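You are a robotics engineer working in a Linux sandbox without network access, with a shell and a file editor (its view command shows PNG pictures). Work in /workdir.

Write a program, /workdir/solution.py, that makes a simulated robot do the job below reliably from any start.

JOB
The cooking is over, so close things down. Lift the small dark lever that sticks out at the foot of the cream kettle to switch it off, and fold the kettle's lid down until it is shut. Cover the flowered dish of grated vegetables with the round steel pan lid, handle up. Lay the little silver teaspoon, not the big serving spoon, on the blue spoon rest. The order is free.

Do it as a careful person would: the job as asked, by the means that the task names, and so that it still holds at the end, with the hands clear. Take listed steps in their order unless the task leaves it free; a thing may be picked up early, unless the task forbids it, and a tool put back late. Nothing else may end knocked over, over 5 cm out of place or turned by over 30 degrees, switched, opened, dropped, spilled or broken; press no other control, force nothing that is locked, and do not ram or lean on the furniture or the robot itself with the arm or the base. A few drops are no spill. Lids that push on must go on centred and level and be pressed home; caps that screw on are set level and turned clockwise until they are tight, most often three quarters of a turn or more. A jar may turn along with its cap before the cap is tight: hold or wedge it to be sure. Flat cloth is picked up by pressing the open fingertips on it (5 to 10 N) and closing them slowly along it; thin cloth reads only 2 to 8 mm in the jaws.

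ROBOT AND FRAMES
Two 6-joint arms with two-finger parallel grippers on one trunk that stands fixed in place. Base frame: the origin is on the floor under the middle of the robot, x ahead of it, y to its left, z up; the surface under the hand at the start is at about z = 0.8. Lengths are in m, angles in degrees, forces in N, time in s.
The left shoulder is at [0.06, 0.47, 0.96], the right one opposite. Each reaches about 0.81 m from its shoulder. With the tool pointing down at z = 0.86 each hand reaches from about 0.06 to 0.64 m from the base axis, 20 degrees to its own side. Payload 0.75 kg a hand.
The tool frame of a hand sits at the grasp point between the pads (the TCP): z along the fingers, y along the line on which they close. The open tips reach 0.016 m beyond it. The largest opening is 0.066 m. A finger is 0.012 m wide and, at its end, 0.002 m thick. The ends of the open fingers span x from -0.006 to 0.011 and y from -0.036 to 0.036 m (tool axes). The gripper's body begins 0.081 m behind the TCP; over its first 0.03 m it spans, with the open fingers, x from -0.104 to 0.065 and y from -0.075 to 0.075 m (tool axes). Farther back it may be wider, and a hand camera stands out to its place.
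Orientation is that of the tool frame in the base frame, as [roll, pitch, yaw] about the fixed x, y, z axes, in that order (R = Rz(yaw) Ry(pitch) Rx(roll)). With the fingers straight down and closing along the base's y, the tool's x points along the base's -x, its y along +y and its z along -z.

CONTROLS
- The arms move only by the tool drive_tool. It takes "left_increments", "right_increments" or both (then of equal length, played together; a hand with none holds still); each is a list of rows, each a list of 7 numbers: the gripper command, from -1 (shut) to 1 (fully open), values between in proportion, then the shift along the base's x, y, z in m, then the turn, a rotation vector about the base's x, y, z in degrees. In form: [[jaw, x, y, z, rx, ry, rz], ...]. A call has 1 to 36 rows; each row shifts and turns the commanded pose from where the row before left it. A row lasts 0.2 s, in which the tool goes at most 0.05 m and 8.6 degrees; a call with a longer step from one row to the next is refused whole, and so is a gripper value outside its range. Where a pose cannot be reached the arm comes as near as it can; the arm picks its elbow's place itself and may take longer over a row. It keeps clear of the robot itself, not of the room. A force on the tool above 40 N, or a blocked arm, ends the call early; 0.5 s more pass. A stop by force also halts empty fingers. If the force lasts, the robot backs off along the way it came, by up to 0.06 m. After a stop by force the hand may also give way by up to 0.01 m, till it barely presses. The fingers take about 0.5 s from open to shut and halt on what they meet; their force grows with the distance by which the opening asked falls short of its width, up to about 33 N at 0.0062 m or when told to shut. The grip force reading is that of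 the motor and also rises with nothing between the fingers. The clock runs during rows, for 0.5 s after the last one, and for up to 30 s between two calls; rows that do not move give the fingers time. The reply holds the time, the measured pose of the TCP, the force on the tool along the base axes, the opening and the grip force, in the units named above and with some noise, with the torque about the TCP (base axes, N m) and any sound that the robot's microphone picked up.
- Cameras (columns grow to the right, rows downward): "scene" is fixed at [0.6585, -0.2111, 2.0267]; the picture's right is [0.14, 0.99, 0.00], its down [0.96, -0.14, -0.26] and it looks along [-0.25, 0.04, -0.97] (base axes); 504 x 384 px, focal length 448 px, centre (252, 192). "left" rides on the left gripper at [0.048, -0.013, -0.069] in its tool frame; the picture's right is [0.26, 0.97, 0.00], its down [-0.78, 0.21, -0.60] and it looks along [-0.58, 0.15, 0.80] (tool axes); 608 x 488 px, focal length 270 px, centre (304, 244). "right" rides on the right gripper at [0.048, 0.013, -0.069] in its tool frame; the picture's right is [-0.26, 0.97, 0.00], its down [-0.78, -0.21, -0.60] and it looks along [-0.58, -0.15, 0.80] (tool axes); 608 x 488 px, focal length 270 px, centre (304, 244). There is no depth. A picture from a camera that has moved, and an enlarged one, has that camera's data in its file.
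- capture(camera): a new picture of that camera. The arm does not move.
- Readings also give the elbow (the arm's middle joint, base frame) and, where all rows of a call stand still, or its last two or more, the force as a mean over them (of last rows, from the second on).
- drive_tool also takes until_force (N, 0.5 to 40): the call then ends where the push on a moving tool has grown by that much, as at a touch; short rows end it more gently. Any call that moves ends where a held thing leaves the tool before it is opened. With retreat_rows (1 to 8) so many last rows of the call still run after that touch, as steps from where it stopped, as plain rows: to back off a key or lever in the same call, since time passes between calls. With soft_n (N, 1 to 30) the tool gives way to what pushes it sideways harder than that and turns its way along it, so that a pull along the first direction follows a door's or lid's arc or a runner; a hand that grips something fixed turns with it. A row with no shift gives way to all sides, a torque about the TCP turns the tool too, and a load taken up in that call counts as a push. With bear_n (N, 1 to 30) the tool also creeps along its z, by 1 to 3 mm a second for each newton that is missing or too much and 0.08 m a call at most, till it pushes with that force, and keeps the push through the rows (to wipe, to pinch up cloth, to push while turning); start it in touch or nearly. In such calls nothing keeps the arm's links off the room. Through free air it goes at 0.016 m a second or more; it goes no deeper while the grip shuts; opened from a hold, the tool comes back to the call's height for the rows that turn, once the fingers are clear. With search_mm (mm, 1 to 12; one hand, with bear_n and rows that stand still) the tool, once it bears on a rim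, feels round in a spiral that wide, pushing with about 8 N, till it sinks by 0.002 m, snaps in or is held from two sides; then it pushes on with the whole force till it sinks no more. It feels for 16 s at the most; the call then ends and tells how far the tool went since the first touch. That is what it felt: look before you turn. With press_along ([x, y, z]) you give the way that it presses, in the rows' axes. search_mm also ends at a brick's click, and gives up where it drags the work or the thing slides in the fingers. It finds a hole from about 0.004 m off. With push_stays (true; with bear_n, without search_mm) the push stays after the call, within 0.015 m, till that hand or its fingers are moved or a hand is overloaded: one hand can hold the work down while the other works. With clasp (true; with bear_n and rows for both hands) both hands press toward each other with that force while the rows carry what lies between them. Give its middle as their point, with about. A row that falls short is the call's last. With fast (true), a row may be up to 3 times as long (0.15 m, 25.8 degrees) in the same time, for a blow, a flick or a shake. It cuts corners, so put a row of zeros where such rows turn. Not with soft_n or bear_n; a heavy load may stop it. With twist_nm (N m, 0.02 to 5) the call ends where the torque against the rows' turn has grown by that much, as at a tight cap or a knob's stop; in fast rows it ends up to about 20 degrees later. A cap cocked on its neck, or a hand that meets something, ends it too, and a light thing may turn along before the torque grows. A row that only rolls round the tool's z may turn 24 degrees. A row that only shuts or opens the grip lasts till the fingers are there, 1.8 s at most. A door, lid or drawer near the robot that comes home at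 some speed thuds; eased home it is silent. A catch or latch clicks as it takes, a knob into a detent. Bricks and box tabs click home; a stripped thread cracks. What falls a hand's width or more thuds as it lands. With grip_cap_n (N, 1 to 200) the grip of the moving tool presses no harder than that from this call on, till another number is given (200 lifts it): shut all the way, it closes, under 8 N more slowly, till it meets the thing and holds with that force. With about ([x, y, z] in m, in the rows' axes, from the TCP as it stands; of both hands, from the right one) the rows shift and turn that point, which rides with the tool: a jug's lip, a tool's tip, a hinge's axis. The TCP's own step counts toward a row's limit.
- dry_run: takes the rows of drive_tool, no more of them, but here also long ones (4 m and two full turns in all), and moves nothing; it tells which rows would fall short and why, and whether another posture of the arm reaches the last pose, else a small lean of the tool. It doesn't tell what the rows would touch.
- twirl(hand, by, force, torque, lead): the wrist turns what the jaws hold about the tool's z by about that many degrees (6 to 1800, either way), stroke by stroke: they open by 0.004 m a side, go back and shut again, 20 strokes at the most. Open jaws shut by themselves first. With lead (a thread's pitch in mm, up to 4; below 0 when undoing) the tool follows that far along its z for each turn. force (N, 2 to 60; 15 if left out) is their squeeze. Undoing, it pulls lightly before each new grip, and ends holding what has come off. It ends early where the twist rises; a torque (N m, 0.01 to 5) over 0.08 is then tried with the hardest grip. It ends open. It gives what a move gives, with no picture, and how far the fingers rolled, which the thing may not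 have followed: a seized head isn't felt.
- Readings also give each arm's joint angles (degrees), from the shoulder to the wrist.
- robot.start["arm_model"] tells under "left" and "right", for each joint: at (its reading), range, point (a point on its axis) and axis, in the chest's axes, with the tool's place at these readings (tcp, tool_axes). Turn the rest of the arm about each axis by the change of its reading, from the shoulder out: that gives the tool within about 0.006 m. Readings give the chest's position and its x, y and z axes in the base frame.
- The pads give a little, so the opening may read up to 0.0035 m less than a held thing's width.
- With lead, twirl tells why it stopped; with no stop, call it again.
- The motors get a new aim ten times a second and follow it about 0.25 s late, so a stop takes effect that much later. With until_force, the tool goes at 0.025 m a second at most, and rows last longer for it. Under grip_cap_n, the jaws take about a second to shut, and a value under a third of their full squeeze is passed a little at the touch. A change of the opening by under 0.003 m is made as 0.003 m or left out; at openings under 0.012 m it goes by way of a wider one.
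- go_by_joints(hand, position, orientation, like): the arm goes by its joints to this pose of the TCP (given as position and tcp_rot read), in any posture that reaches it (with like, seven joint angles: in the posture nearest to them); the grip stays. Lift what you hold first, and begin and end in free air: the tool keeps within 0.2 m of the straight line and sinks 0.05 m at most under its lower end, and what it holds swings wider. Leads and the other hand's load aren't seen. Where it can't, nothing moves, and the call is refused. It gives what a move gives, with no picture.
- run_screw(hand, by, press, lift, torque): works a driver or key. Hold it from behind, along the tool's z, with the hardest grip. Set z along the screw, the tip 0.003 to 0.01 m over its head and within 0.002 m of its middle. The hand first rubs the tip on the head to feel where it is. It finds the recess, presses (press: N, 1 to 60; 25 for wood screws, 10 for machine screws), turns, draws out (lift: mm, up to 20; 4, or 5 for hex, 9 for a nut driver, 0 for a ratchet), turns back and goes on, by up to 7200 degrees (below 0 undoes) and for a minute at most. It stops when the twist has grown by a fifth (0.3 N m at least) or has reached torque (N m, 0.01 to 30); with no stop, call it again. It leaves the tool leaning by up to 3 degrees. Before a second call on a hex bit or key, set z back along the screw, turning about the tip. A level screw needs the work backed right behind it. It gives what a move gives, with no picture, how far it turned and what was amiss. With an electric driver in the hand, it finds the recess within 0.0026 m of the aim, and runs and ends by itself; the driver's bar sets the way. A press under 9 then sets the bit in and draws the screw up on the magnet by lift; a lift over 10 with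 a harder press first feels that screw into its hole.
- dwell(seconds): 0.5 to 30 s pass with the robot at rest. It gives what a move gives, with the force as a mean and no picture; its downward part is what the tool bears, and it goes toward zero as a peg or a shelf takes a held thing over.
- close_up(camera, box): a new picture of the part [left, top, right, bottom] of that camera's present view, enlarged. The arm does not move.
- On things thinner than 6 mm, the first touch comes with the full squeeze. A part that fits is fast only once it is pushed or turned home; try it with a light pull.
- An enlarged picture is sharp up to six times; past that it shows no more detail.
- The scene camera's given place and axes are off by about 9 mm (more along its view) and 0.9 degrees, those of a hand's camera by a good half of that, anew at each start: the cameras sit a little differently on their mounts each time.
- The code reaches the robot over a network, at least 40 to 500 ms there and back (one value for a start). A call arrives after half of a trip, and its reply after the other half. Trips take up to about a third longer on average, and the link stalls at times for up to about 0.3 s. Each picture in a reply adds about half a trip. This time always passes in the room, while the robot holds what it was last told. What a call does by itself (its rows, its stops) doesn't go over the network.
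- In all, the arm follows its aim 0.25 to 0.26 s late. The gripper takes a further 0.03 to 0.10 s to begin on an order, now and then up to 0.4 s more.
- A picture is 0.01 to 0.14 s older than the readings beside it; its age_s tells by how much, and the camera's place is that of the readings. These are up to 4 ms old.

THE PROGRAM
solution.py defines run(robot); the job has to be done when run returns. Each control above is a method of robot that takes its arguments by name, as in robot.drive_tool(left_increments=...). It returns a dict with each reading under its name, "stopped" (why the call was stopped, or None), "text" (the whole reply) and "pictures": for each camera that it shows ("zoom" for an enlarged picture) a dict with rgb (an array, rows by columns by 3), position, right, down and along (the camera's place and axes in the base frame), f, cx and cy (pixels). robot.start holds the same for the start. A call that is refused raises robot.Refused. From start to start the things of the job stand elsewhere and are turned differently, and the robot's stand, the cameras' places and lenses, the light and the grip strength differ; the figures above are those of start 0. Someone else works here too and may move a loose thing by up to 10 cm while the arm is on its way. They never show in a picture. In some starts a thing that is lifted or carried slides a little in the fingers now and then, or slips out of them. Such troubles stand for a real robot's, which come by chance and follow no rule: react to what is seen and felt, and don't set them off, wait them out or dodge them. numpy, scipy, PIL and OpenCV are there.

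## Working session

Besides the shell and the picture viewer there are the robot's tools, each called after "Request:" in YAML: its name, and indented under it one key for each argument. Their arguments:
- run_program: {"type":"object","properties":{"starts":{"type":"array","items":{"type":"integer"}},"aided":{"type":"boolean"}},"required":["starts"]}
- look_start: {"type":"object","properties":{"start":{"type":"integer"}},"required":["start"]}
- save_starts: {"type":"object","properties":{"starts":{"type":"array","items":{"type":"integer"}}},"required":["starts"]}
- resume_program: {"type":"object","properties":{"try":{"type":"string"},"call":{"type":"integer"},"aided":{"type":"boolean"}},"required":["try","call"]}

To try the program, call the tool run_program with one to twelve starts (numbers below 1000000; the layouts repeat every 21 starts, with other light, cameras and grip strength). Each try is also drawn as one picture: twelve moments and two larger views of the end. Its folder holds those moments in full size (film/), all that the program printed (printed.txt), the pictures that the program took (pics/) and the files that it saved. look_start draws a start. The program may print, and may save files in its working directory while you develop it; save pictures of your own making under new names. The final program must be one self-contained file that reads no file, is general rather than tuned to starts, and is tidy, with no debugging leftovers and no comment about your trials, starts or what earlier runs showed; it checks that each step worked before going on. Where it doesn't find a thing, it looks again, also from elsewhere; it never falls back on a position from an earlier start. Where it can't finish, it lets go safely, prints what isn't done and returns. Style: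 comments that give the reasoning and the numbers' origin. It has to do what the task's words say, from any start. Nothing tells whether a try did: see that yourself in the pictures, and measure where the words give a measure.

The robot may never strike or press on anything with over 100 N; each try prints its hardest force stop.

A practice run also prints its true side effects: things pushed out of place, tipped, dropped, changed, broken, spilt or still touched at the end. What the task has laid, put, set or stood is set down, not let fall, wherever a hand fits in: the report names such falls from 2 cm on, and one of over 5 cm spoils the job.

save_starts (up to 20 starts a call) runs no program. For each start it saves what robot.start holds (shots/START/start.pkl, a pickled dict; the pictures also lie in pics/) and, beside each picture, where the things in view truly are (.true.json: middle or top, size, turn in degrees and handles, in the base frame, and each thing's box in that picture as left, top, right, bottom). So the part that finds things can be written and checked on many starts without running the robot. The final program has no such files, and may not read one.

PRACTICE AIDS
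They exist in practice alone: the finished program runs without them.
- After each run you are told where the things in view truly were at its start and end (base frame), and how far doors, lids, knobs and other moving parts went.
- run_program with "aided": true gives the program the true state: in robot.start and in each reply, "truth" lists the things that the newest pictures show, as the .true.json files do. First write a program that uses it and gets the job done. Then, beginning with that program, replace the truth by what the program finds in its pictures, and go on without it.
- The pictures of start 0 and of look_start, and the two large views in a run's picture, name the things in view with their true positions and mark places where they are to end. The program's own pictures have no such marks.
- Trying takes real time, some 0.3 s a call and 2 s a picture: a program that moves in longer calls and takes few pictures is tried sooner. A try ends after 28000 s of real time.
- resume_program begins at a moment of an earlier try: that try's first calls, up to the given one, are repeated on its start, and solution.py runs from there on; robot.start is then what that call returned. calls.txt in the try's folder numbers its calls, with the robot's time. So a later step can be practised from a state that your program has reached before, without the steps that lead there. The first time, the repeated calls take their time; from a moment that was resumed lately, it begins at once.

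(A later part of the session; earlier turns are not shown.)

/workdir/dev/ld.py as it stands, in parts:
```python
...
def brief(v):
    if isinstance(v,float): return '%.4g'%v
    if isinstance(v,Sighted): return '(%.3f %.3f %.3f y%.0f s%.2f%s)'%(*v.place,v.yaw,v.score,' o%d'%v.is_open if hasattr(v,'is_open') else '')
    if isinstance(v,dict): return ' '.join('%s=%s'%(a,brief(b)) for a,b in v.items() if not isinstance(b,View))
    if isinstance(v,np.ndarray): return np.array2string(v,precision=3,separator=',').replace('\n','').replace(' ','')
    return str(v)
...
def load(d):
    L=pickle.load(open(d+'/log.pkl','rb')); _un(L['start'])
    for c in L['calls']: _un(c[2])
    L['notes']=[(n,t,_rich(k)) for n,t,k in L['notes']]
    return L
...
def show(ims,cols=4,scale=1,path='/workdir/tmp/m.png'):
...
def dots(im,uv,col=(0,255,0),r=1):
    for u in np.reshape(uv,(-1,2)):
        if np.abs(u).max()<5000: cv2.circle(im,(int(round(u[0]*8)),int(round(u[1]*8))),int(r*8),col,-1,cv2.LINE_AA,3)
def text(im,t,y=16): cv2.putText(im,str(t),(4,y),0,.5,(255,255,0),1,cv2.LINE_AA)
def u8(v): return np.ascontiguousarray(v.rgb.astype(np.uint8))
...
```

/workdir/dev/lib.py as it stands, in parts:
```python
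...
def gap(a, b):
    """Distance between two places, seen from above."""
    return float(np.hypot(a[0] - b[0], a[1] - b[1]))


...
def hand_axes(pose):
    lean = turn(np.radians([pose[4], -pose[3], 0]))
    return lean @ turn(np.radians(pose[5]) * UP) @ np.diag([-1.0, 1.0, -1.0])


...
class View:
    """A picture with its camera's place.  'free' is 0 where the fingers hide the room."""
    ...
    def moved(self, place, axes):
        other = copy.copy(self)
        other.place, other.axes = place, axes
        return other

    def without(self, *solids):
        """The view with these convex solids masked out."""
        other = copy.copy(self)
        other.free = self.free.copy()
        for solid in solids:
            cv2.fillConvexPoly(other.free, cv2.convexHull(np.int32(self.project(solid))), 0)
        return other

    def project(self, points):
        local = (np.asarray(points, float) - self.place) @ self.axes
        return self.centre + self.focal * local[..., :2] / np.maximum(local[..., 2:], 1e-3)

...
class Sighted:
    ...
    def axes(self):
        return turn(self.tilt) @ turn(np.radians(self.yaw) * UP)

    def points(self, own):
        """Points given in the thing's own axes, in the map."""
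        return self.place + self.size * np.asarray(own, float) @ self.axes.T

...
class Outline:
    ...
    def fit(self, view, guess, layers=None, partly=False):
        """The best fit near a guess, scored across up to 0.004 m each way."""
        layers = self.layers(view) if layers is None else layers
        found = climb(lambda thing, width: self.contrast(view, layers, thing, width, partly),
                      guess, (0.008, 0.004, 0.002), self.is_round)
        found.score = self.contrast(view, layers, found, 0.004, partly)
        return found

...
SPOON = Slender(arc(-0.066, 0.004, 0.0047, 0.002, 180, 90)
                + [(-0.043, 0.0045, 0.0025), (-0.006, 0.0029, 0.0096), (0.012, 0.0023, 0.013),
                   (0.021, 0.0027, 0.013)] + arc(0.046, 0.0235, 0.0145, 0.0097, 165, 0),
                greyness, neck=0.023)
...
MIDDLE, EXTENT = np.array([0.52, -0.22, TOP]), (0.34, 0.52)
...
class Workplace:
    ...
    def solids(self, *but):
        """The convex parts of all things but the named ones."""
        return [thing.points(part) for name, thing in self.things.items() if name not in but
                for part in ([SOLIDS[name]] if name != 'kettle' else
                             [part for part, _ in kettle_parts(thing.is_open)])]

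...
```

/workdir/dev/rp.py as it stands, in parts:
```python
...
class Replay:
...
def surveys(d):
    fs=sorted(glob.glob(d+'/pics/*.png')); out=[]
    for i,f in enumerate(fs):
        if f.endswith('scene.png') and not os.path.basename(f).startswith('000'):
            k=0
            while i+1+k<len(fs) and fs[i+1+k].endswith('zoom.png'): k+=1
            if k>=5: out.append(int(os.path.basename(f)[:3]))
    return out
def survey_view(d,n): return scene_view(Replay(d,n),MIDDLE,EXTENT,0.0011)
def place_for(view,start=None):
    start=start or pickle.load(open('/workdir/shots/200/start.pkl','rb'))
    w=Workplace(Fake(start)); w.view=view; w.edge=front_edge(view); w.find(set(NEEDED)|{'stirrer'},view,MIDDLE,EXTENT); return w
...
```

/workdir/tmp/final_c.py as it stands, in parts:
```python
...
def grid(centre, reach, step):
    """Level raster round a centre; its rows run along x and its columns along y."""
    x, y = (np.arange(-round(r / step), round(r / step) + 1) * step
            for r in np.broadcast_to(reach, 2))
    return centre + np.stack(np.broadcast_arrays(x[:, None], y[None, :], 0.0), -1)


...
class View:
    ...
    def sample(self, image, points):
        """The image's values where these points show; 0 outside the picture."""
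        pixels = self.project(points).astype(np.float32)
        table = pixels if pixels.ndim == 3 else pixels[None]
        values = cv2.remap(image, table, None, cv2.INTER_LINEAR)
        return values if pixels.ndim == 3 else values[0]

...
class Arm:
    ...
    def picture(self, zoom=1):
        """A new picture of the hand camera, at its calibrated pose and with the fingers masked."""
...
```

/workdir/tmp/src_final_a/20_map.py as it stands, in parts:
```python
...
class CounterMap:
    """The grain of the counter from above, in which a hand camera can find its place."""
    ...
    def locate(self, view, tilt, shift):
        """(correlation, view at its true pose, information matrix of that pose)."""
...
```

Request:
run_program:
  starts: [1032,1033,1034,1035,1036,1037,1038,1039,1040,1041]

```text
start 1032: the program ran to its end; ended at 229 s after 122 calls; force stops 0; side effects: none; picture: runs/038_start1032/film.png
truly, at the start (base frame, m): kettle switch middle [0.394, -0.025, 0.829], turned to 14.0 degrees (shut 0.0, open 14.0); kettle lid middle [0.491, -0.023, 1.072], turned to 81.7 degrees (shut 0.0, open 82.0); steel pan lid middle [0.71, -0.182, 0.817], turned -90.0 degrees; flowered bowl middle [0.51, -0.2, 0.825], turned -90.0 degrees; teaspoon middle [0.314, -0.176, 0.807], turned -99.0 degrees; spoon rest middle [0.422, -0.421, 0.814], turned 79.0 degrees; kettle middle [0.49, -0.001, 0.914], turned -90.0 degrees; place mat middle [0.412, 0.555, 0.803], turned -90.0 degrees
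truly, at the end (base frame, m): kettle switch middle [0.394, -0.024, 0.838], turned to 0.0 degrees (shut 0.0, open 14.0); kettle lid middle [0.492, 0.027, 1.015], turned to -0.0 degrees (shut 0.0, open 82.0); steel pan lid middle [0.509, -0.202, 0.862], turned -86.0 degrees; flowered bowl middle [0.51, -0.2, 0.825], turned -90.0 degrees; teaspoon middle [0.429, -0.418, 0.817], turned 80.0 degrees; spoon rest middle [0.422, -0.421, 0.814], turned 79.0 degrees; place mat middle [0.412, 0.555, 0.803], turned -90.0 degrees
truly, parts that move: kettle switch turns from 0 (shut) to 14 (open) degrees: 14 at the start, 0 to 14 on the way, 0 at the end; kettle lid turns from 0 (shut) to 82 (open) degrees: 81.7 at the start, -0 to 81.8 on the way, -0 at the end; small plate knob turns from 0 (shut) to -250 (open) degrees: -0 at the start, -0 to -0 on the way, -0 at the end
the teaspoon on the rest: stopped in row 5 (right hand): the held thing left the tool

start 1033: the program ran to its end; ended at 233 s after 119 calls; force stops 0; side effects: none; picture: runs/038_start1033/film.png
truly, at the start (base frame, m): kettle switch middle [0.344, 0.025, 0.829], turned to 14.0 degrees (shut 0.0, open 14.0); kettle lid middle [0.441, 0.027, 1.072], turned to 81.7 degrees (shut 0.0, open 82.0); steel pan lid middle [0.66, -0.132, 0.817], turned -90.0 degrees; flowered bowl middle [0.46, -0.15, 0.825], turned -90.0 degrees; teaspoon middle [0.25, -0.14, 0.807], turned -102.0 degrees; spoon rest middle [0.388, -0.375, 0.814], turned 78.0 degrees; kettle middle [0.44, 0.049, 0.914], turned -90.0 degrees; place mat middle [0.362, 0.605, 0.803], turned -90.0 degrees
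truly, at the end (base frame, m): kettle switch middle [0.347, 0.026, 0.838], turned to 0.0 degrees (shut 0.0, open 14.0); kettle lid middle [0.444, 0.078, 1.015], turned to -0.0 degrees (shut 0.0, open 82.0); steel pan lid middle [0.459, -0.151, 0.862], turned -86.0 degrees; flowered bowl middle [0.46, -0.15, 0.825], turned -90.0 degrees; teaspoon middle [0.395, -0.37, 0.817], turned 78.0 degrees; spoon rest middle [0.388, -0.375, 0.814], turned 78.0 degrees; place mat middle [0.362, 0.605, 0.803], turned -90.0 degrees
truly, parts that move: kettle switch turns from 0 (shut) to 14 (open) degrees: 14 at the start, -0 to 14 on the way, 0 at the end; kettle lid turns from 0 (shut) to 82 (open) degrees: 81.7 at the start, -0 to 81.9 on the way, -0 at the end; small plate knob turns from 0 (shut) to -250 (open) degrees: -0 at the start, -0 to -0 on the way, -0 at the end

start 1034: the program ran to its end; ended at 309 s after 149 calls; force stops 0; side effects: none; picture: runs/038_start1034/film.png
truly, at the start (base frame, m): kettle switch middle [0.344, 0.025, 0.829], turned to 14.0 degrees (shut 0.0, open 14.0); kettle lid middle [0.441, 0.027, 1.072], turned to 81.7 degrees (shut 0.0, open 82.0); steel pan lid middle [0.66, -0.132, 0.817], turned -90.0 degrees; flowered bowl middle [0.46, -0.15, 0.825], turned -90.0 degrees; teaspoon middle [0.247, -0.137, 0.807], turned -82.0 degrees; spoon rest middle [0.33, -0.399, 0.814], turned 122.0 degrees; place mat middle [0.362, 0.605, 0.803], turned -90.0 degrees; kettle middle [0.44, 0.048, 0.914], turned -90.0 degrees
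truly, at the end (base frame, m): kettle switch middle [0.347, 0.028, 0.838], turned to 0.0 degrees (shut 0.0, open 14.0); kettle lid middle [0.444, 0.079, 1.015], turned to -0.0 degrees (shut 0.0, open 82.0); steel pan lid middle [0.459, -0.15, 0.862], turned -68.0 degrees; flowered bowl middle [0.46, -0.15, 0.825], turned -90.0 degrees; teaspoon middle [0.333, -0.387, 0.817], turned 120.0 degrees; spoon rest middle [0.33, -0.399, 0.814], turned 122.0 degrees; place mat middle [0.362, 0.605, 0.803], turned -90.0 degrees
truly, parts that move: kettle switch turns from 0 (shut) to 14 (open) degrees: 14 at the start, -0 to 14 on the way, 0 at the end; kettle lid turns from 0 (shut) to 82 (open) degrees: 81.7 at the start, -0 to 81.9 on the way, -0 at the end; small plate knob turns from 0 (shut) to -250 (open) degrees: -0 at the start, -0 to -0 on the way, -0 at the end; large plate knob turns from 0 (shut) to -250 (open) degrees: -0 at the start, -0 to -0 on the way, -0 at the end
the teaspoon on the rest: stopped in row 10 (right hand): the held thing left the tool

start 1035: the program ran to its end; ended at 246 s after 159 calls; force stops 0; side effects: none; picture: runs/038_start1035/film.png
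truly, at the start (base frame, m): kettle switch middle [0.344, 0.025, 0.829], turned to 14.0 degrees (shut 0.0, open 14.0); kettle lid middle [0.441, 0.027, 1.072], turned to 81.7 degrees (shut 0.0, open 82.0); steel pan lid middle [0.66, -0.132, 0.817], turned -90.0 degrees; flowered bowl middle [0.46, -0.15, 0.825], turned -90.0 degrees; teaspoon middle [0.275, -0.126, 0.807], turned 63.0 degrees; spoon rest middle [0.329, -0.426, 0.814], turned 70.0 degrees; place mat middle [0.362, 0.605, 0.803], turned -90.0 degrees; kettle middle [0.44, 0.049, 0.914], turned -90.0 degrees
truly, at the end (base frame, m): kettle switch middle [0.347, 0.027, 0.838], turned to 0.0 degrees (shut 0.0, open 14.0); kettle lid middle [0.444, 0.078, 1.015], turned to -0.0 degrees (shut 0.0, open 82.0); steel pan lid middle [0.46, -0.15, 0.862], turned -66.0 degrees; flowered bowl middle [0.46, -0.15, 0.825], turned -90.0 degrees; teaspoon middle [0.338, -0.412, 0.818], turned 73.0 degrees; spoon rest middle [0.329, -0.426, 0.814], turned 70.0 degrees; place mat middle [0.362, 0.605, 0.803], turned -90.0 degrees
truly, parts that move: kettle switch turns from 0 (shut) to 14 (open) degrees: 14 at the start, -0 to 14 on the way, 0 at the end; kettle lid turns from 0 (shut) to 82 (open) degrees: 81.7 at the start, -0 to 81.8 on the way, -0 at the end; small plate knob turns from 0 (shut) to -250 (open) degrees: -0 at the start, -0 to -0 on the way, -0 at the end; large plate knob turns from 0 (shut) to -250 (open) degrees: -0 at the start, -0 to -0 on the way, -0 at the end
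the teaspoon on the rest: stopped in row 5 (right hand): the held thing left the tool

start 1036: the program ran to its end; ended at 270 s after 171 calls; force stops 0; side effects: none; picture: runs/038_start1036/film.png
truly, at the start (base frame, m): kettle switch middle [0.344, 0.025, 0.829], turned to 14.0 degrees (shut 0.0, open 14.0); kettle lid middle [0.441, 0.027, 1.072], turned to 81.7 degrees (shut 0.0, open 82.0); steel pan lid middle [0.66, -0.132, 0.817], turned -90.0 degrees; flowered bowl middle [0.46, -0.15, 0.825], turned -90.0 degrees; teaspoon middle [0.322, -0.102, 0.807], turned 70.0 degrees; spoon rest middle [0.352, -0.365, 0.814], turned 51.0 degrees; kettle middle [0.44, 0.049, 0.914], turned -90.0 degrees; place mat middle [0.362, 0.605, 0.803], turned -90.0 degrees
truly, at the end (base frame, m): kettle switch middle [0.348, 0.027, 0.838], turned to 0.0 degrees (shut 0.0, open 14.0); kettle lid middle [0.445, 0.079, 1.015], turned to -0.0 degrees (shut 0.0, open 82.0); steel pan lid middle [0.46, -0.15, 0.862], turned -107.0 degrees; flowered bowl middle [0.46, -0.15, 0.825], turned -90.0 degrees; teaspoon middle [0.363, -0.36, 0.818], turned 50.0 degrees; spoon rest middle [0.352, -0.365, 0.814], turned 51.0 degrees; place mat middle [0.362, 0.605, 0.803], turned -90.0 degrees
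truly, parts that move: kettle switch turns from 0 (shut) to 14 (open) degrees: 14 at the start, -0 to 14 on the way, 0 at the end; kettle lid turns from 0 (shut) to 82 (open) degrees: 81.7 at the start, -0 to 81.8 on the way, -0 at the end; small plate knob turns from 0 (shut) to -250 (open) degrees: -0 at the start, -0 to -0 on the way, -0 at the end; large plate knob turns from 0 (shut) to -250 (open) degrees: -0 at the start, -0 to -0 on the way, -0 at the end
the dish covered: stopped in row 5 (right hand): the held thing left the tool
the dish covered: stopped in row 8 (right hand): the held thing left the tool

start 1037: the program ran to its end; ended at 209 s after 132 calls; force stops 0; side effects: none; picture: runs/038_start1037/film.png
truly, at the start (base frame, m): kettle switch middle [0.344, 0.025, 0.829], turned to 14.0 degrees (shut 0.0, open 14.0); kettle lid middle [0.441, 0.027, 1.072], turned to 81.7 degrees (shut 0.0, open 82.0); steel pan lid middle [0.66, -0.132, 0.817], turned -90.0 degrees; flowered bowl middle [0.46, -0.15, 0.825], turned -90.0 degrees; teaspoon middle [0.307, -0.111, 0.807], turned -122.0 degrees; spoon rest middle [0.358, -0.349, 0.814], turned -8.0 degrees; place mat middle [0.362, 0.605, 0.803], turned -90.0 degrees; kettle middle [0.44, 0.048, 0.914], turned -90.0 degrees
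truly, at the end (base frame, m): kettle switch middle [0.348, 0.027, 0.838], turned to 0.0 degrees (shut 0.0, open 14.0); kettle lid middle [0.445, 0.079, 1.015], turned to -0.0 degrees (shut 0.0, open 82.0); steel pan lid middle [0.459, -0.151, 0.862], turned -87.0 degrees; flowered bowl middle [0.46, -0.15, 0.825], turned -90.0 degrees; teaspoon middle [0.366, -0.357, 0.817], turned -8.0 degrees; spoon rest middle [0.358, -0.349, 0.814], turned -8.0 degrees; place mat middle [0.362, 0.605, 0.803], turned -90.0 degrees
truly, parts that move: kettle switch turns from 0 (shut) to 14 (open) degrees: 14 at the start, 0 to 14 on the way, 0 at the end; kettle lid turns from 0 (shut) to 82 (open) degrees: 81.7 at the start, -0 to 81.9 on the way, -0 at the end; small plate knob turns from 0 (shut) to -250 (open) degrees: -0 at the start, -0 to -0 on the way, -0 at the end; large plate knob turns from 0 (shut) to -250 (open) degrees: -0 at the start, -0 to -0 on the way, -0 at the end

start 1038: the program ran to its end; ended at 187 s after 112 calls; force stops 0; side effects: none; picture: runs/038_start1038/film.png
truly, at the start (base frame, m): kettle switch middle [0.344, 0.075, 0.829], turned to 14.0 degrees (shut 0.0, open 14.0); kettle lid middle [0.441, 0.077, 1.072], turned to 81.7 degrees (shut 0.0, open 82.0); steel pan lid middle [0.66, -0.082, 0.817], turned -90.0 degrees; flowered bowl middle [0.46, -0.1, 0.825], turned -90.0 degrees; teaspoon middle [0.246, -0.001, 0.807], turned 95.0 degrees; spoon rest middle [0.351, -0.258, 0.814], turned 177.0 degrees; place mat middle [0.362, 0.655, 0.803], turned -90.0 degrees
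truly, at the end (base frame, m): kettle switch middle [0.347, 0.078, 0.838], turned to 0.0 degrees (shut 0.0, open 14.0); kettle lid middle [0.445, 0.129, 1.015], turned to -0.0 degrees (shut 0.0, open 82.0); steel pan lid middle [0.461, -0.1, 0.862], turned -64.0 degrees; flowered bowl middle [0.46, -0.1, 0.825], turned -90.0 degrees; teaspoon middle [0.341, -0.253, 0.818], turned 178.0 degrees; spoon rest middle [0.351, -0.258, 0.814], turned 177.0 degrees; place mat middle [0.362, 0.655, 0.803], turned -90.0 degrees
truly, parts that move: kettle switch turns from 0 (shut) to 14 (open) degrees: 14 at the start, 0 to 14 on the way, 0 at the end; kettle lid turns from 0 (shut) to 82 (open) degrees: 81.7 at the start, -0 to 81.9 on the way, -0 at the end; small plate knob turns from 0 (shut) to -250 (open) degrees: -0 at the start, -0 to -0 on the way, -0 at the end; utensil drawer slides from 0 (shut) to 330 (open) mm: 0 at the start, 0 to 0 on the way, 0 at the end

start 1039: the program ran to its end; ended at 281 s after 158 calls; force stops 0; side effects: none; picture: runs/038_start1039/film.png
truly, at the start (base frame, m): kettle switch middle [0.344, -0.025, 0.829], turned to 14.0 degrees (shut 0.0, open 14.0); kettle lid middle [0.441, -0.023, 1.072], turned to 81.7 degrees (shut 0.0, open 82.0); steel pan lid middle [0.66, -0.182, 0.817], turned -90.0 degrees; flowered bowl middle [0.46, -0.2, 0.825], turned -90.0 degrees; teaspoon middle [0.281, -0.242, 0.807], turned 142.0 degrees; spoon rest middle [0.335, -0.409, 0.814], turned -171.0 degrees; place mat middle [0.362, 0.555, 0.803], turned -90.0 degrees; kettle middle [0.44, -0.001, 0.914], turned -90.0 degrees
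truly, at the end (base frame, m): kettle switch middle [0.348, -0.021, 0.838], turned to 0.0 degrees (shut 0.0, open 14.0); kettle lid middle [0.445, 0.029, 1.015], turned to -0.0 degrees (shut 0.0, open 82.0); steel pan lid middle [0.46, -0.2, 0.862], turned -87.0 degrees; flowered bowl middle [0.46, -0.2, 0.825], turned -90.0 degrees; teaspoon middle [0.324, -0.403, 0.817], turned -172.0 degrees; spoon rest middle [0.335, -0.409, 0.814], turned -171.0 degrees; place mat middle [0.362, 0.555, 0.803], turned -90.0 degrees
truly, parts that move: kettle switch turns from 0 (shut) to 14 (open) degrees: 14 at the start, -0 to 14 on the way, 0 at the end; kettle lid turns from 0 (shut) to 82 (open) degrees: 81.7 at the start, -0 to 81.9 on the way, -0 at the end; small plate knob turns from 0 (shut) to -250 (open) degrees: -0 at the start, -0 to -0 on the way, -0 at the end; large plate knob turns from 0 (shut) to -250 (open) degrees: -0 at the start, -0 to -0 on the way, -0 at the end
the teaspoon on the rest: stopped in row 5 (right hand): the held thing left the tool

start 1040: the program ran to its end; ended at 234 s after 160 calls; force stops 0; side effects: none; picture: runs/038_start1040/film.png
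truly, at the start (base frame, m): kettle switch middle [0.394, -0.025, 0.829], turned to 14.0 degrees (shut 0.0, open 14.0); kettle lid middle [0.491, -0.023, 1.072], turned to 81.7 degrees (shut 0.0, open 82.0); steel pan lid middle [0.71, -0.182, 0.817], turned -90.0 degrees; flowered bowl middle [0.51, -0.2, 0.825], turned -90.0 degrees; teaspoon middle [0.331, -0.186, 0.807], turned 152.0 degrees; spoon rest middle [0.334, -0.374, 0.814], turned -95.0 degrees; place mat middle [0.412, 0.555, 0.803], turned -90.0 degrees
truly, at the end (base frame, m): kettle switch middle [0.396, -0.022, 0.838], turned to 0.0 degrees (shut 0.0, open 14.0); kettle lid middle [0.494, 0.029, 1.015], turned to -0.0 degrees (shut 0.0, open 82.0); steel pan lid middle [0.511, -0.201, 0.862], turned -86.0 degrees; flowered bowl middle [0.51, -0.2, 0.825], turned -90.0 degrees; teaspoon middle [0.325, -0.383, 0.817], turned -97.0 degrees; spoon rest middle [0.334, -0.374, 0.814], turned -95.0 degrees; place mat middle [0.412, 0.555, 0.803], turned -90.0 degrees
truly, parts that move: kettle switch turns from 0 (shut) to 14 (open) degrees: 14 at the start, -0 to 14 on the way, 0 at the end; kettle lid turns from 0 (shut) to 82 (open) degrees: 81.7 at the start, -0 to 81.9 on the way, -0 at the end; small plate knob turns from 0 (shut) to -250 (open) degrees: -0 at the start, -0 to -0 on the way, -0 at the end; large plate knob turns from 0 (shut) to -250 (open) degrees: -0 at the start, -0 to -0 on the way, -0 at the end
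the teaspoon on the rest: the spoon is not in the hand

start 1041: the program ran to its end; ended at 213 s after 115 calls; force stops 0; side effects: none; picture: runs/038_start1041/film.png
truly, at the start (base frame, m): kettle switch middle [0.344, 0.025, 0.829], turned to 14.0 degrees (shut 0.0, open 14.0); kettle lid middle [0.441, 0.027, 1.072], turned to 81.7 degrees (shut 0.0, open 82.0); steel pan lid middle [0.66, -0.132, 0.817], turned -90.0 degrees; flowered bowl middle [0.46, -0.15, 0.825], turned -90.0 degrees; teaspoon middle [0.319, -0.138, 0.807], turned -78.0 degrees; spoon rest middle [0.393, -0.424, 0.814], turned -77.0 degrees; place mat middle [0.362, 0.605, 0.803], turned -90.0 degrees; kettle middle [0.44, 0.048, 0.914], turned -90.0 degrees
truly, at the end (base frame, m): kettle switch middle [0.346, 0.028, 0.838], turned to 0.0 degrees (shut 0.0, open 14.0); kettle lid middle [0.444, 0.079, 1.015], turned to -0.0 degrees (shut 0.0, open 82.0); steel pan lid middle [0.459, -0.15, 0.862], turned -66.0 degrees; flowered bowl middle [0.46, -0.15, 0.825], turned -90.0 degrees; teaspoon middle [0.388, -0.434, 0.817], turned -78.0 degrees; spoon rest middle [0.393, -0.424, 0.814], turned -77.0 degrees; place mat middle [0.362, 0.605, 0.803], turned -90.0 degrees
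truly, parts that move: kettle switch turns from 0 (shut) to 14 (open) degrees: 14 at the start, 0 to 14 on the way, 0 at the end; kettle lid turns from 0 (shut) to 82 (open) degrees: 81.7 at the start, -0 to 81.9 on the way, -0 at the end; small plate knob turns from 0 (shut) to -250 (open) degrees: -0 at the start, -0 to -0 on the way, -0 at the end
```

View /workdir/runs/037_start1027/film.png

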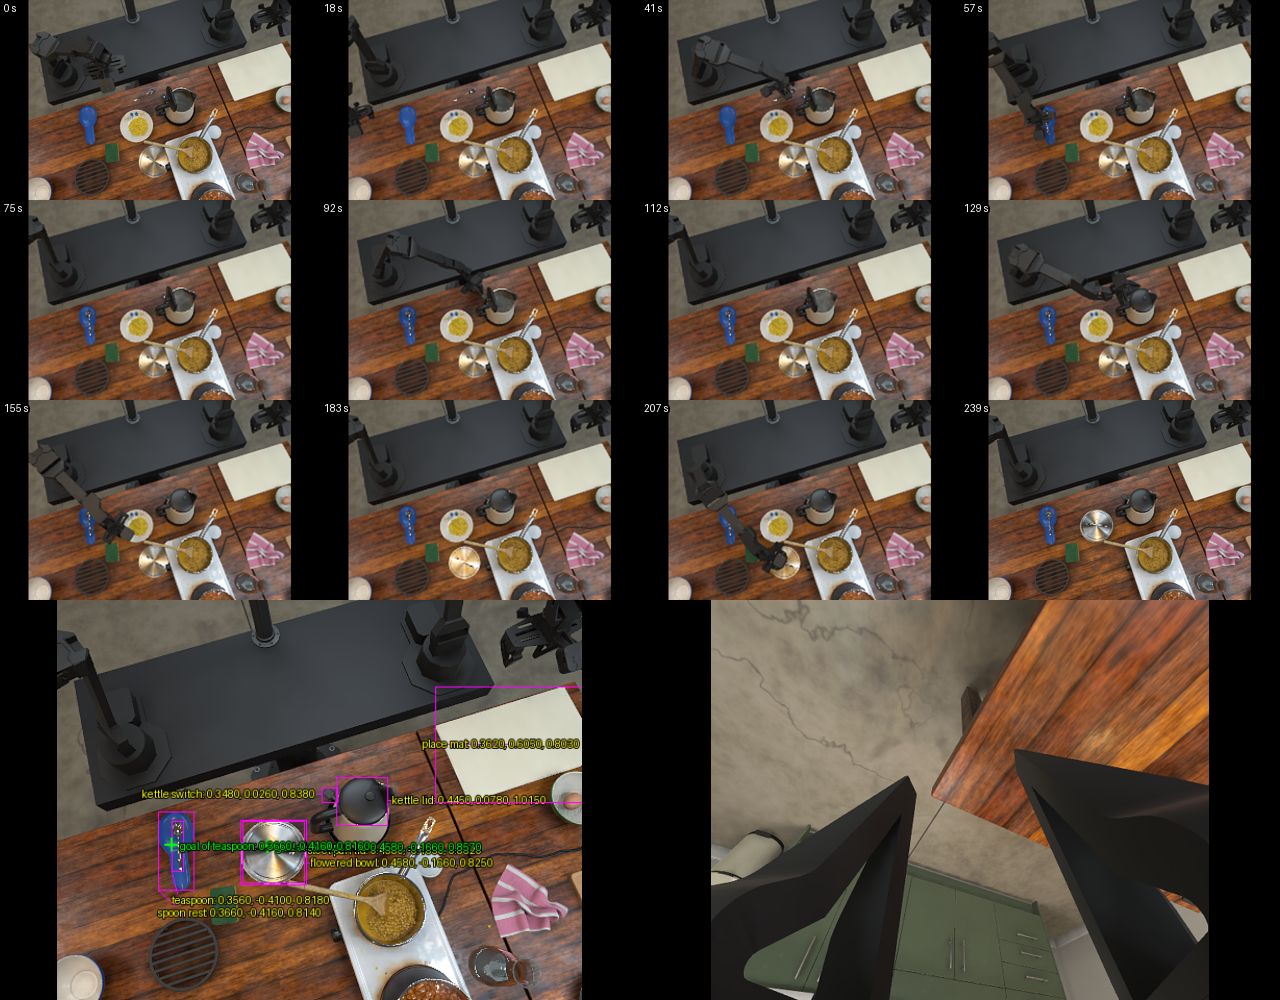

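```bash
cd /workdir; md5sum solution.py tmp/final_c.py; grep -n -i -E "\btrial|\btries\b.*#|start [0-9]|earlier run|practice|truth|debug|TODO" solution.py; sed -n 1,50p runs/038_start1040/calls.txt | tr '\n' ';'; cat > tmp/v5.py <<'E'
import sys; sys.path.insert(0,'/workdir/dev')
from rp import *
d='runs/038_start1040'
ims=[]
S=surveys(d)
for n in S[:3]:
    v=survey_view(d,n)
    g=grid(np.array([0.35,-0.27,0.805]),(0.17,0.21),0.0007)
    im=np.clip(np.dstack([v.sample(v.rgb[...,c],g) for c in range(3)]),0,255).astype(np.uint8).copy()
    text(im,n); ims.append(im)
fs=[f for f in sorted(glob.glob(d+'/pics/*right.png')) if int(os.path.basename(f)[:3])<S[1]][-3:]
for f in fs:
    im=picture(f)['rgb']; text(im,os.path.basename(f)); ims.append(im)
show(ims,3,0.8)
E
python3 tmp/v5.py
```

```text
0b84d22ff34504856c50679945b8dff1  solution.py
0b84d22ff34504856c50679945b8dff1  tmp/final_c.py
2011:            tries[step] += 3                 # each search is long, and much like the one before
1 1.4 s drive_tool;2 2.8 s drive_tool;3 6.3 s drive_tool;4 6.4 s capture;5 6.7 s close_up;6 7.1 s close_up;7 7.4 s close_up;8 7.7 s close_up;9 8.0 s close_up;10 8.3 s close_up;11 8.6 s close_up;12 8.9 s close_up;13 9.2 s close_up;14 20.9 s drive_tool;15 21.0 s capture;16 24.7 s drive_tool;17 24.9 s capture;18 30.8 s drive_tool;19 30.9 s capture;20 33.2 s drive_tool;21 33.3 s capture;22 38.8 s drive_tool;23 42.1 s drive_tool;24 43.0 s drive_tool;25 43.1 s capture;26 44.7 s drive_tool;27 46.3 s drive_tool;28 47.3 s drive_tool;29 47.3 s capture;30 49.2 s drive_tool;31 49.2 s capture;32 50.8 s drive_tool;33 52.1 s drive_tool;34 53.7 s drive_tool;35 58.6 s drive_tool;36 58.7 s capture;37 59.0 s close_up;38 59.3 s close_up;39 59.6 s close_up;40 59.8 s close_up;41 60.0 s close_up;42 60.3 s close_up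;43 60.6 s close_up;44 60.9 s close_up;45 61.2 s close_up;46 69.2 s drive_tool;47 74.1 s drive_tool;48 75.1 s drive_tool;49 75.2 s capture;50 77.0 s drive_tool;
```

View /workdir/tmp/m.png

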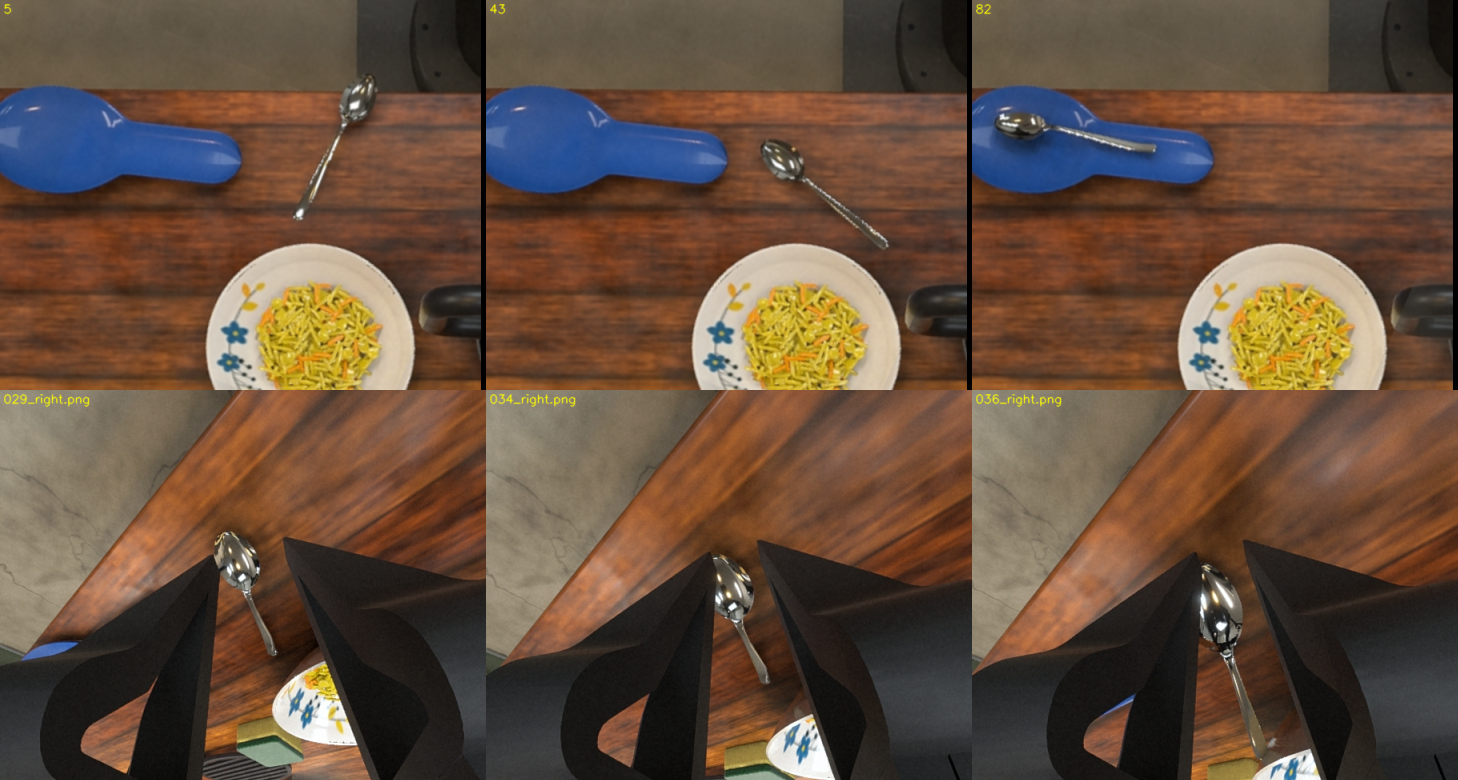

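```bash
cd /workdir; sed -n '/^class Outline/,/^SPOON = /p' dev/src/40_find.py; cat dev/lib.py | head -20; cat dev/build.sh
```

```text
class Outline:
    """The rim of a thing that is the same on both sides of its x axis.

    It fits where the measure of its colour is high just inside and low just outside.
    """

    def __init__(self, stations, colour, neck=None, slant=0.0):
        """'stations' are (x, half width, height) from end to end; 'slant' is dz/dy.

        A thing without a neck is round; else handle and bowl, which meet at x = neck,
        must both fit: the bars of a trivet make good handles.
        """
        side = np.array(stations, float)
        run = np.r_[0, np.cumsum(np.linalg.norm(np.diff(side[:, :2], axis=0), axis=1))]
        even = (np.arange(50) + 0.5) / 50 * run[-1]
        side = np.column_stack([np.interp(even, run, column) for column in side.T])
        normals = np.cross(UP, np.gradient(side, axis=0))
        normals /= np.linalg.norm(normals, axis=1, keepdims=True)
        self.edge = np.vstack([side, side * [1, -1, 1]])
        self.edge[:, 2] += slant * self.edge[:, 1]
        self.normals = np.vstack([normals, normals * [1, -1, 1]])
        self.colour, self.is_round = colour, neck is None
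        x = self.edge[:, 0]
        self.parts = np.array([np.isfinite(x)] if self.is_round else [x < neck, x >= neck])

    def pairs(self, width):
        """Points that far inside and outside the rim, but never past the middle line."""
        inward = np.minimum(width, np.abs(self.edge[:, 1:2] / self.normals[:, 1:2]))
        return self.edge - inward * self.normals, self.edge + width * self.normals

    def layers(self, view):
        return self.colour(view)[..., None]

    def steps(self, inner, outer, seen):
        return np.mean(inner - outer, 0)[:, 0], seen

    def contrast(self, view, layers, thing, width, partly):
        """Mean step across the rim; it falls off where too little of it is in view.

        Steps of three widths make a peak at the best fit, where one would make a plateau.
        """
        points = thing.points([self.pairs(share * width) for share in (0.4, 0.7, 1)])
        points = points.swapaxes(0, 1).reshape(6, -1, 3)
        inner, outer = view.sample(layers, points).reshape(2, 3, len(self.edge), -1)
        steps, seen = self.steps(inner, outer, view.sees(points).all(0))
        if partly:
            return float(np.sum(steps * seen) / max(seen.sum(), 0.25 * len(seen)))
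        means = self.parts @ (steps * seen) / np.maximum(self.parts @ (1.0 * seen), 0.6 * self.parts.sum(1))
        return float(np.prod(np.maximum(means, 1e-3)) ** (1 / len(means)))

    def fit(self, view, guess, layers=None, partly=False):
        """The best fit near a guess, scored across up to 0.004 m each way."""
        layers = self.layers(view) if layers is None else layers
        found = climb(lambda thing, width: self.contrast(view, layers, thing, width, partly),
                      guess, (0.008, 0.004, 0.002), self.is_round)
        found.score = self.contrast(view, layers, found, 0.004, partly)
        return found

    def sift(self, flat):
        return flat[..., 0]

    def search(self, view, centre, reach, count=4, partly=False):
        """The likeliest places, best first, within that reach of a centre at foot height."""
        layers = self.layers(view)
        step, height = 0.002, self.edge[:, 2].mean()
        half = int(np.abs(self.edge[:, :2]).max() / step) + 5
        raster = grid(centre + height * UP, np.add(reach, half * step), step)
        seen = view.sees(raster).astype(np.float32)
        flat = self.sift(view.sample(layers, raster).reshape(seen.shape + (-1,))) * seen
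        # What is hidden is filled in from its surroundings, so that it makes no edges.
        flat = blur(np.where(seen > 0, flat, blur(flat, 6) / np.maximum(blur(seen, 6), 0.01)), 0.8)
        yaws = np.arange(0, 1 if self.is_round else 360, 4)
        scores = np.ones((len(yaws),) + tuple(np.array(flat.shape) - 2 * half), np.float32)
        for (which, yaw), part in itertools.product(enumerate(yaws), self.parts):
            kernel = np.zeros((2 * half + 1,) * 2, np.float32)
            for sign, own in zip((1, -1), self.pairs(0.005)):
                cells = np.int32(np.round(Sighted(np.zeros(3), yaw).points(own[part]) / step)) + half
                np.add.at(kernel, (cells[:, 0], cells[:, 1]), sign)
            scores[which] *= np.maximum(cv2.matchTemplate(flat, kernel, cv2.TM_CCORR), 0)
        found = []
        for _ in range(count):
            which, row, column = np.unravel_index(scores.argmax(), scores.shape)
            guess = Sighted(raster[row + half, column + half] - height * UP, yaws[which])
            found.append(self.fit(view, guess, layers, partly))
            alike = np.abs(wrap(yaws - guess.yaw)) < 30
            scores[alike, max(row - 10, 0):row + 11, max(column - 10, 0):column + 11] = -1
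        return sorted(found, key=lambda thing: -thing.score)


class Slender(Outline):
    """A thin steel thing: it must stand out on both sides at once, as no mere edge does.

    Glare turns the wood as grey as steel, so a step in brightness counts as well.
    """

    def layers(self, view):
        bright, warm, yellow = hues(view)
        return np.dstack([self.colour(view), warm / 0.3, yellow / 0.4, np.log(bright) / 0.9])

    def steps(self, inner, outer, seen):
        unlike = np.tanh(np.linalg.norm((inner - outer)[..., 1:], axis=-1))
        steps = np.mean(np.sqrt(inner[..., 0]) * unlike, 0)
        steps, seen = steps.reshape(2, -1), seen.reshape(2, -1)
        steps = np.where(seen, steps, 0.7 * steps[::-1])
        # The better side counts a little, for a spoon that lies along the counter's edge.
        return np.tile(0.8 * steps.min(0) + 0.2 * steps.max(0), 2), np.tile(seen.any(0), 2)

    def sift(self, flat):
        """Grey that is narrower than 0.04 m, and grey that glitters."""
        grey, light = flat[..., 0].copy(), flat[..., 3].copy()
        disc = cv2.getStructuringElement(cv2.MORPH_ELLIPSE, (21, 21))
        glitter = np.tanh(5 * blur(np.abs(light - cv2.medianBlur(light, 5)), 1.2))
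        return cv2.morphologyEx(grey, cv2.MORPH_TOPHAT, disc) + 2 * grey * glitter


def arc(centre, length, width, height, first=180, last=0):
    """Stations along half an ellipse, or part of it."""
    return [(centre + length * np.cos(a), width * np.sin(a), height)
            for a in np.radians(np.linspace(first, last, 25))]


# Shapes as triangulated from pictures, from the middle of each thing's foot; x points to the
# bowl of the spoon and of the rest.  At 0.14 m the outline fits no serving spoon.  The rest
# has a round bottom and lies tipped by 8 degrees.
SPOON = Slender(arc(-0.066, 0.004, 0.0047, 0.002, 180, 90)
"""Close the kitchen down: teaspoon on its rest, kettle off and shut, pan lid on the dish.

Everything is measured in one frame: the counter as the scene camera shows it.  The hand
camera finds its own place in that frame by matching the wood grain, which calibrates the
arm to about a millimetre.  The right arm does all the work.  Lengths are in m.
"""
import collections
import contextlib
import copy
import functools
import itertools

import cv2
import numpy as np
from scipy.ndimage import map_coordinates
from scipy.optimize import least_squares, minimize
from scipy.spatial import cKDTree

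TOP = 0.8                                    # height of the counter, from the task
UP = np.array([0.0, 0.0, 1.0])
#!/bin/bash
# build.sh [test file]: solution.py = sources (+ logger and a test driver while developing)
cd /workdir
cat dev/src/*.py > dev/lib.py
if [ -n "$1" ]; then cat dev/lib.py "$@" dev/spy.py > solution.py; else grep -v '# DEV$' dev/lib.py > solution.py; fi
python3 -m py_compile solution.py && wc -l solution.py
```

```bash
cd /workdir; python3 - <<'E'
import sys; sys.path.insert(0,'/workdir/dev')
from ld import *
import glob,os
out=[]
for d in sorted(glob.glob('/workdir/runs/0[23]*_start*')):
    if not os.path.exists(d+'/log.pkl'): continue
    L=pickle.load(open(d+'/log.pkl','rb'))
    row=[]
    for n,t,k in L['notes']:
        if t=='plan' and 'grip' in k and ('seat' in k or 'draw' in k): row.append('|l%.0f'%np.degrees(np.arccos(-hand_axes(k['grip'])[2,2])))
        if t=='pick' and k['name']=='spoon': row.append('%.2f'%k['score']+('*' if np.linalg.norm(k['d'][:2])>0.015 else ''))
        if t=='grip' and k['name']=='spoon': row.append('w%.1f'%(1000*k['opening']))
    if row: print(os.path.basename(d),' '.join(row))
E
```

```text
020_start1 |l0 0.80 0.77 0.81 w4.7
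020_start11 |l0 0.77 0.73 0.73 w4.7
020_start16 |l0 0.68 0.68 0.71 w4.7
020_start20 |l0 0.82 0.83 0.80 w4.8
020_start3 |l0 0.81* |l0 0.86 0.76 0.77 w4.6
020_start4 |l0 0.86 0.77 0.78 w4.9
020_start5 |l0 0.90 0.85 0.84 w4.9
020_start9 |l0 0.78 0.68 0.61 w5.0
021_start105 |l0 0.02* |l0 0.80 0.67 0.64 w4.8
021_start106 |l0 0.86 0.82 0.83 w4.7
021_start107 |l0 0.76 0.72 0.63 w4.6
021_start108 |l0 0.13 |l0 0.79 0.70 0.63 w4.4
021_start109 |l0 0.79 0.68 0.61 w4.8
021_start110 |l0 0.89 0.81 0.78 w4.8
021_start111 |l0 0.77 0.81 0.76 w4.9
021_start112 |l0 0.77 0.72 0.74 w4.8
021_start113 |l0 0.82 0.65 0.66 w4.6
021_start114 |l0 0.77 0.73 0.65 w4.9
021_start115 |l0 0.76 0.74 0.75 w4.7
028_start109 |l0 0.82 0.70 0.66 w4.8 |l0 0.81 0.72 0.62 w4.5
028_start110 |l0 0.88 0.80 0.78 w4.8
028_start111 |l0 0.09* |l24 0.68 0.70 0.72 w6.8
028_start240 |l0 0.82 0.72 0.62 w5.0
028_start250 |l0 0.76 0.70 0.66 w4.7
028_start261 |l0 0.27* |l0 0.71 0.70 0.67 w4.8
028_start266 |l0 0.85 0.78 0.78 w4.8 |l0 0.10* |l0 0.84 0.73 0.66 w4.8 |l12 0.85 0.80 0.73 w4.8
028_start280 |l0 0.75 0.71 0.78 w4.4
028_start283 |l0 0.82 0.74 0.71 w4.6
028_start297 |l0 0.83 0.81 0.80 w4.7
029_start200 |l0 0.78 0.03 |l0 0.80 0.74 0.68 w4.4
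029_start202 |l0 0.86 0.79 0.78 w4.7
029_start204 |l0 0.74 0.72 0.71 w4.5 |l0 0.73 0.73 0.70 w4.6
029_start207 |l0 0.73 0.79 0.81 w4.6
029_start224 |l0 0.86 0.77 0.80 w4.8
031_start201 0.80 0.83 0.81 0.85 0.82 0.85 0.81 0.83 0.81 0.83 0.50 0.47 0.16
031_start203 0.81 0.81 0.82 0.84 0.82 0.81 0.82 0.84 0.83 0.81 0.82 0.84
031_start205 0.75 0.58 0.25 0.75 0.58 0.31 w0.0 0.75 0.59 0.27 w0.0 0.71 0.59 0.22 0.75 0.58 0.21 0.75 0.60 0.29 w8.0
031_start206 0.07* 0.80 0.57 0.80 0.59 0.81 0.59 0.62 0.61 0.26 w8.1 |l12 0.83 0.80 0.77 w4.8
031_start208 0.87 0.87 0.86 w26.9 |l20 0.82 0.85 0.86 w26.9 |l0 0.79 0.70 0.71 w4.8
031_start209 0.82 0.72 0.67 w26.7 |l42 0.80 0.68 0.59 w3.8
031_start210 0.87 0.88 0.88 0.88 0.88 0.87 0.70 0.74 0.76 w27.3 |l24 0.80 0.70 0.75 w4.9
031_start211 0.89 0.85 0.78 w0.0 0.63 0.60 0.53 w0.0 0.62 0.60 0.41 w0.0 0.63 0.51 0.36 w0.0 0.87 0.82 0.82 w0.0 0.94 0.87 0.83 w0.0
032_start201 0.56 0.66 0.62 w7.0 |l24 0.80 0.80 0.79 w4.8
032_start203 0.80 0.80 0.80 w27.0 |l10 0.73 0.68 0.46 |l0 0.62 0.65 0.70 w4.3
032_start205 0.79 0.72 0.79 w7.3 |l10 0.81 0.42 0.31 |l12 0.75 0.65 0.64 w4.6
032_start206 0.68 0.61 0.71 w7.0 |l24 0.82 0.83 0.86 w5.6
032_start211 0.62 0.60 0.60 w7.3 |l12 0.88 0.80 0.81 w7.0
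032_start212 0.79 0.74 0.76 w27.0 |l10 0.80 0.41 0.16 |l24 0.78 0.81 0.77 w12.8
035_start1018 |l0 0.84 0.75 0.72 w4.8 |l0 0.83 0.78 0.77 w4.5 |l0 0.83 0.78 0.80 w4.8 |l12 0.80 0.75 0.74 w4.5
035_start15 |l0 0.72 0.70 0.71 w4.9 |l0 w7.0
035_start20 |l0 0.82 0.82 0.79 w4.8 |l24 w7.0
035_start21 |l0 0.73 0.79 0.81 w4.7
035_start25 |l0 0.76 0.75 0.73 w4.8 |l24 w6.8
035_start26 |l0 0.89 0.80 0.79 w4.9
035_start28 |l0 0.77 0.71 0.71 w4.5 |l12 w7.0
035_start47 |l0 0.90 0.83 0.83 w4.8 |l0 0.77 0.74 0.72 w4.4
035_start67 |l0 0.80 0.71 0.70 w4.6
035_start7 |l0 0.77 0.72 0.73 w4.6 |l10 0.30 |l33 0.86 0.81 0.76 w1.9
036_start201 |l0 0.81 0.77 0.80 w4.6
036_start202 |l0 0.87 0.79 0.79 w4.7 |l35 w7.0
036_start203 |l0 0.76 0.75 0.80 w4.8 |l42 w2.1
036_start206 |l0 0.80 0.76 0.71 w4.8 |l0 w5.6
036_start208 |l0 0.75 0.68 0.62 w4.8 |l12 0.81 0.75 0.69 w7.0 |l0 0.84 0.76 0.75 w4.8
036_start21 |l0 0.73 0.79 0.82 w4.7 |l0 w6.8
036_start211 |l0 0.87 0.79 0.81 w4.8 |l12 w1.5
036_start213 |l0 0.86 0.80 0.78 w4.6 |l0 w5.0
036_start216 |l0 0.70 0.74 0.84 w4.4
036_start219 |l0 0.81 0.78 0.74 w5.0 |l12 0.57 0.62 0.76 w6.7
036_start26 |l0 0.89 0.81 0.78 w4.9 |l0 w2.5
036_start67 |l0 0.82 0.72 0.70 w4.4
```

```bash
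cd /workdir; sed -n '/def locate/,/^def /p' dev/src/20_map.py | head -50; cat > tmp/v6.py <<'E'
import sys; sys.path.insert(0,'/workdir/dev')
from rp import *
d='runs/038_start1040'
v=survey_view(d,surveys(d)[0]); w=place_for(v)
w.map=CounterMap([v],MIDDLE,np.add(EXTENT,0.06))
print({k:brief(t) for k,t in w.things.items()})
ims=[]
for n,op in ((29,0.03),(34,0.02),(36,0.02)):
    p=picture(d+'/pics/%03d_right.png'%n)
    w.arm.robot=Replay(d,n); w.arm.opening=op
    hv=w.arm.picture(); raw=View(p)
    if n==29:
        m,seen,info=w.map.locate(hv.moved(raw.place,raw.axes),8,0.07); print('match',m)
        R=seen.axes@raw.axes.T; t=seen.place-raw.place
    hv=hv.moved(raw.place+t,R@raw.axes)
    s=SPOON.fit(hv.without(*w.solids('spoon','rest','lid','stirrer')),w.things['spoon'],partly=True)
    print(n,brief(s),gap(s.place,w.things['spoon'].place))
    im=u8(hv); dots(im,hv.project(s.points(SPOON.edge))); ims.append(im)
show(ims,3,0.8)
E
python3 tmp/v6.py
```

```text
    def locate(self, view, tilt, shift):
        """(correlation, view at its true pose, information matrix of that pose)."""
        points, coarse, _, mask = self.patch(view)
        if mask.sum() < 2000:
            return 0.0, view, None
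        rays = (points - view.place) @ view.axes
        guesses = self.candidates(view, points, coarse, mask, tilt, shift) if tilt else [view]
        result = max((self.align(g, rays, coarse, mask, self.coarse) for g in guesses),
                     key=lambda r: r[0])
        for sharp in (False, True):
            view = result[1]
            if result[0] < 0.3 or view.place[2] < TOP + 0.02:
                return 0.0, view, None
            points, coarse, fine, mask = self.patch(view)
            result = self.align(view, (points - view.place) @ view.axes, fine if sharp else coarse,
                                mask, self.fine if sharp else self.coarse)
        return result


{'kettle': '(0.472 0.029 0.800 y90 s0.77 o1)', 'dish': '(0.490 -0.204 0.800 y0 s1.00)', 'stirrer': '(0.659 -0.102 0.800 y63 s0.76)', 'lid': '(0.690 -0.187 0.800 y39 s0.43)', 'rest': '(0.310 -0.380 0.800 y264 s0.80)', 'spoon': '(0.307 -0.188 0.800 y152 s0.63)'}
match 0.91335005
29 (0.304 -0.198 0.800 y160 s0.19) 0.010580455603012259
34 (0.306 -0.179 0.800 y155 s0.02) 0.008584172155903428
36 (0.310 -0.182 0.800 y150 s0.02) 0.006033461273921053
```

View /workdir/tmp/m.png

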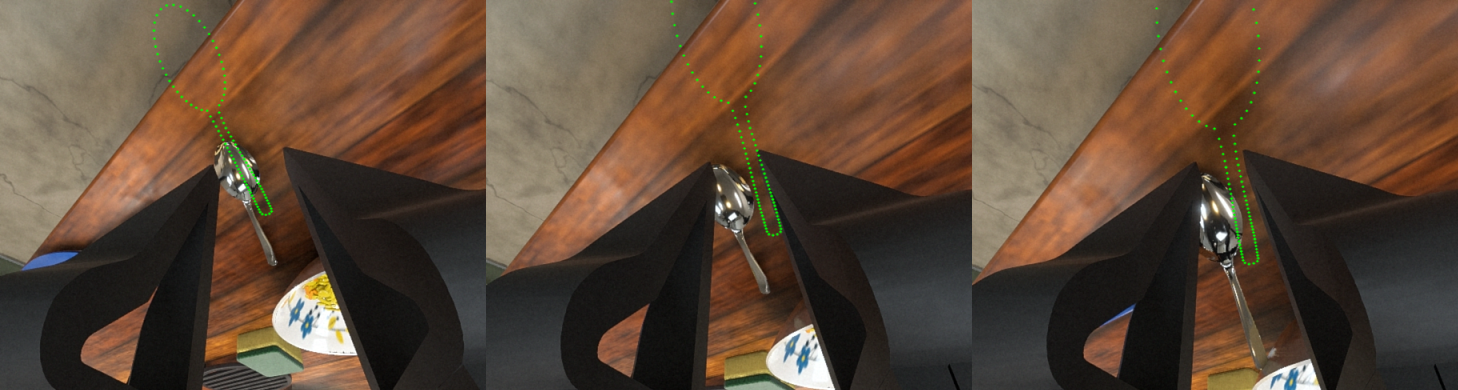

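```bash
cd /workdir; printf '\nSTEPS = (STEPS[0],)\n' > dev/t_spoon.py; dev/build.sh dev/t_spoon.py
```

```text
2093 solution.py
```

Request:
resume_program:
  try: "038_start1040"
  call: 0

```text
refused: call: 1 to 160 in that try
```

Request:
save_starts:
  starts: [1040]

```text
shots/1040: start.pkl, pics/000_scene.true.json, pics/000_right.true.json, pics/000_left.true.json
```

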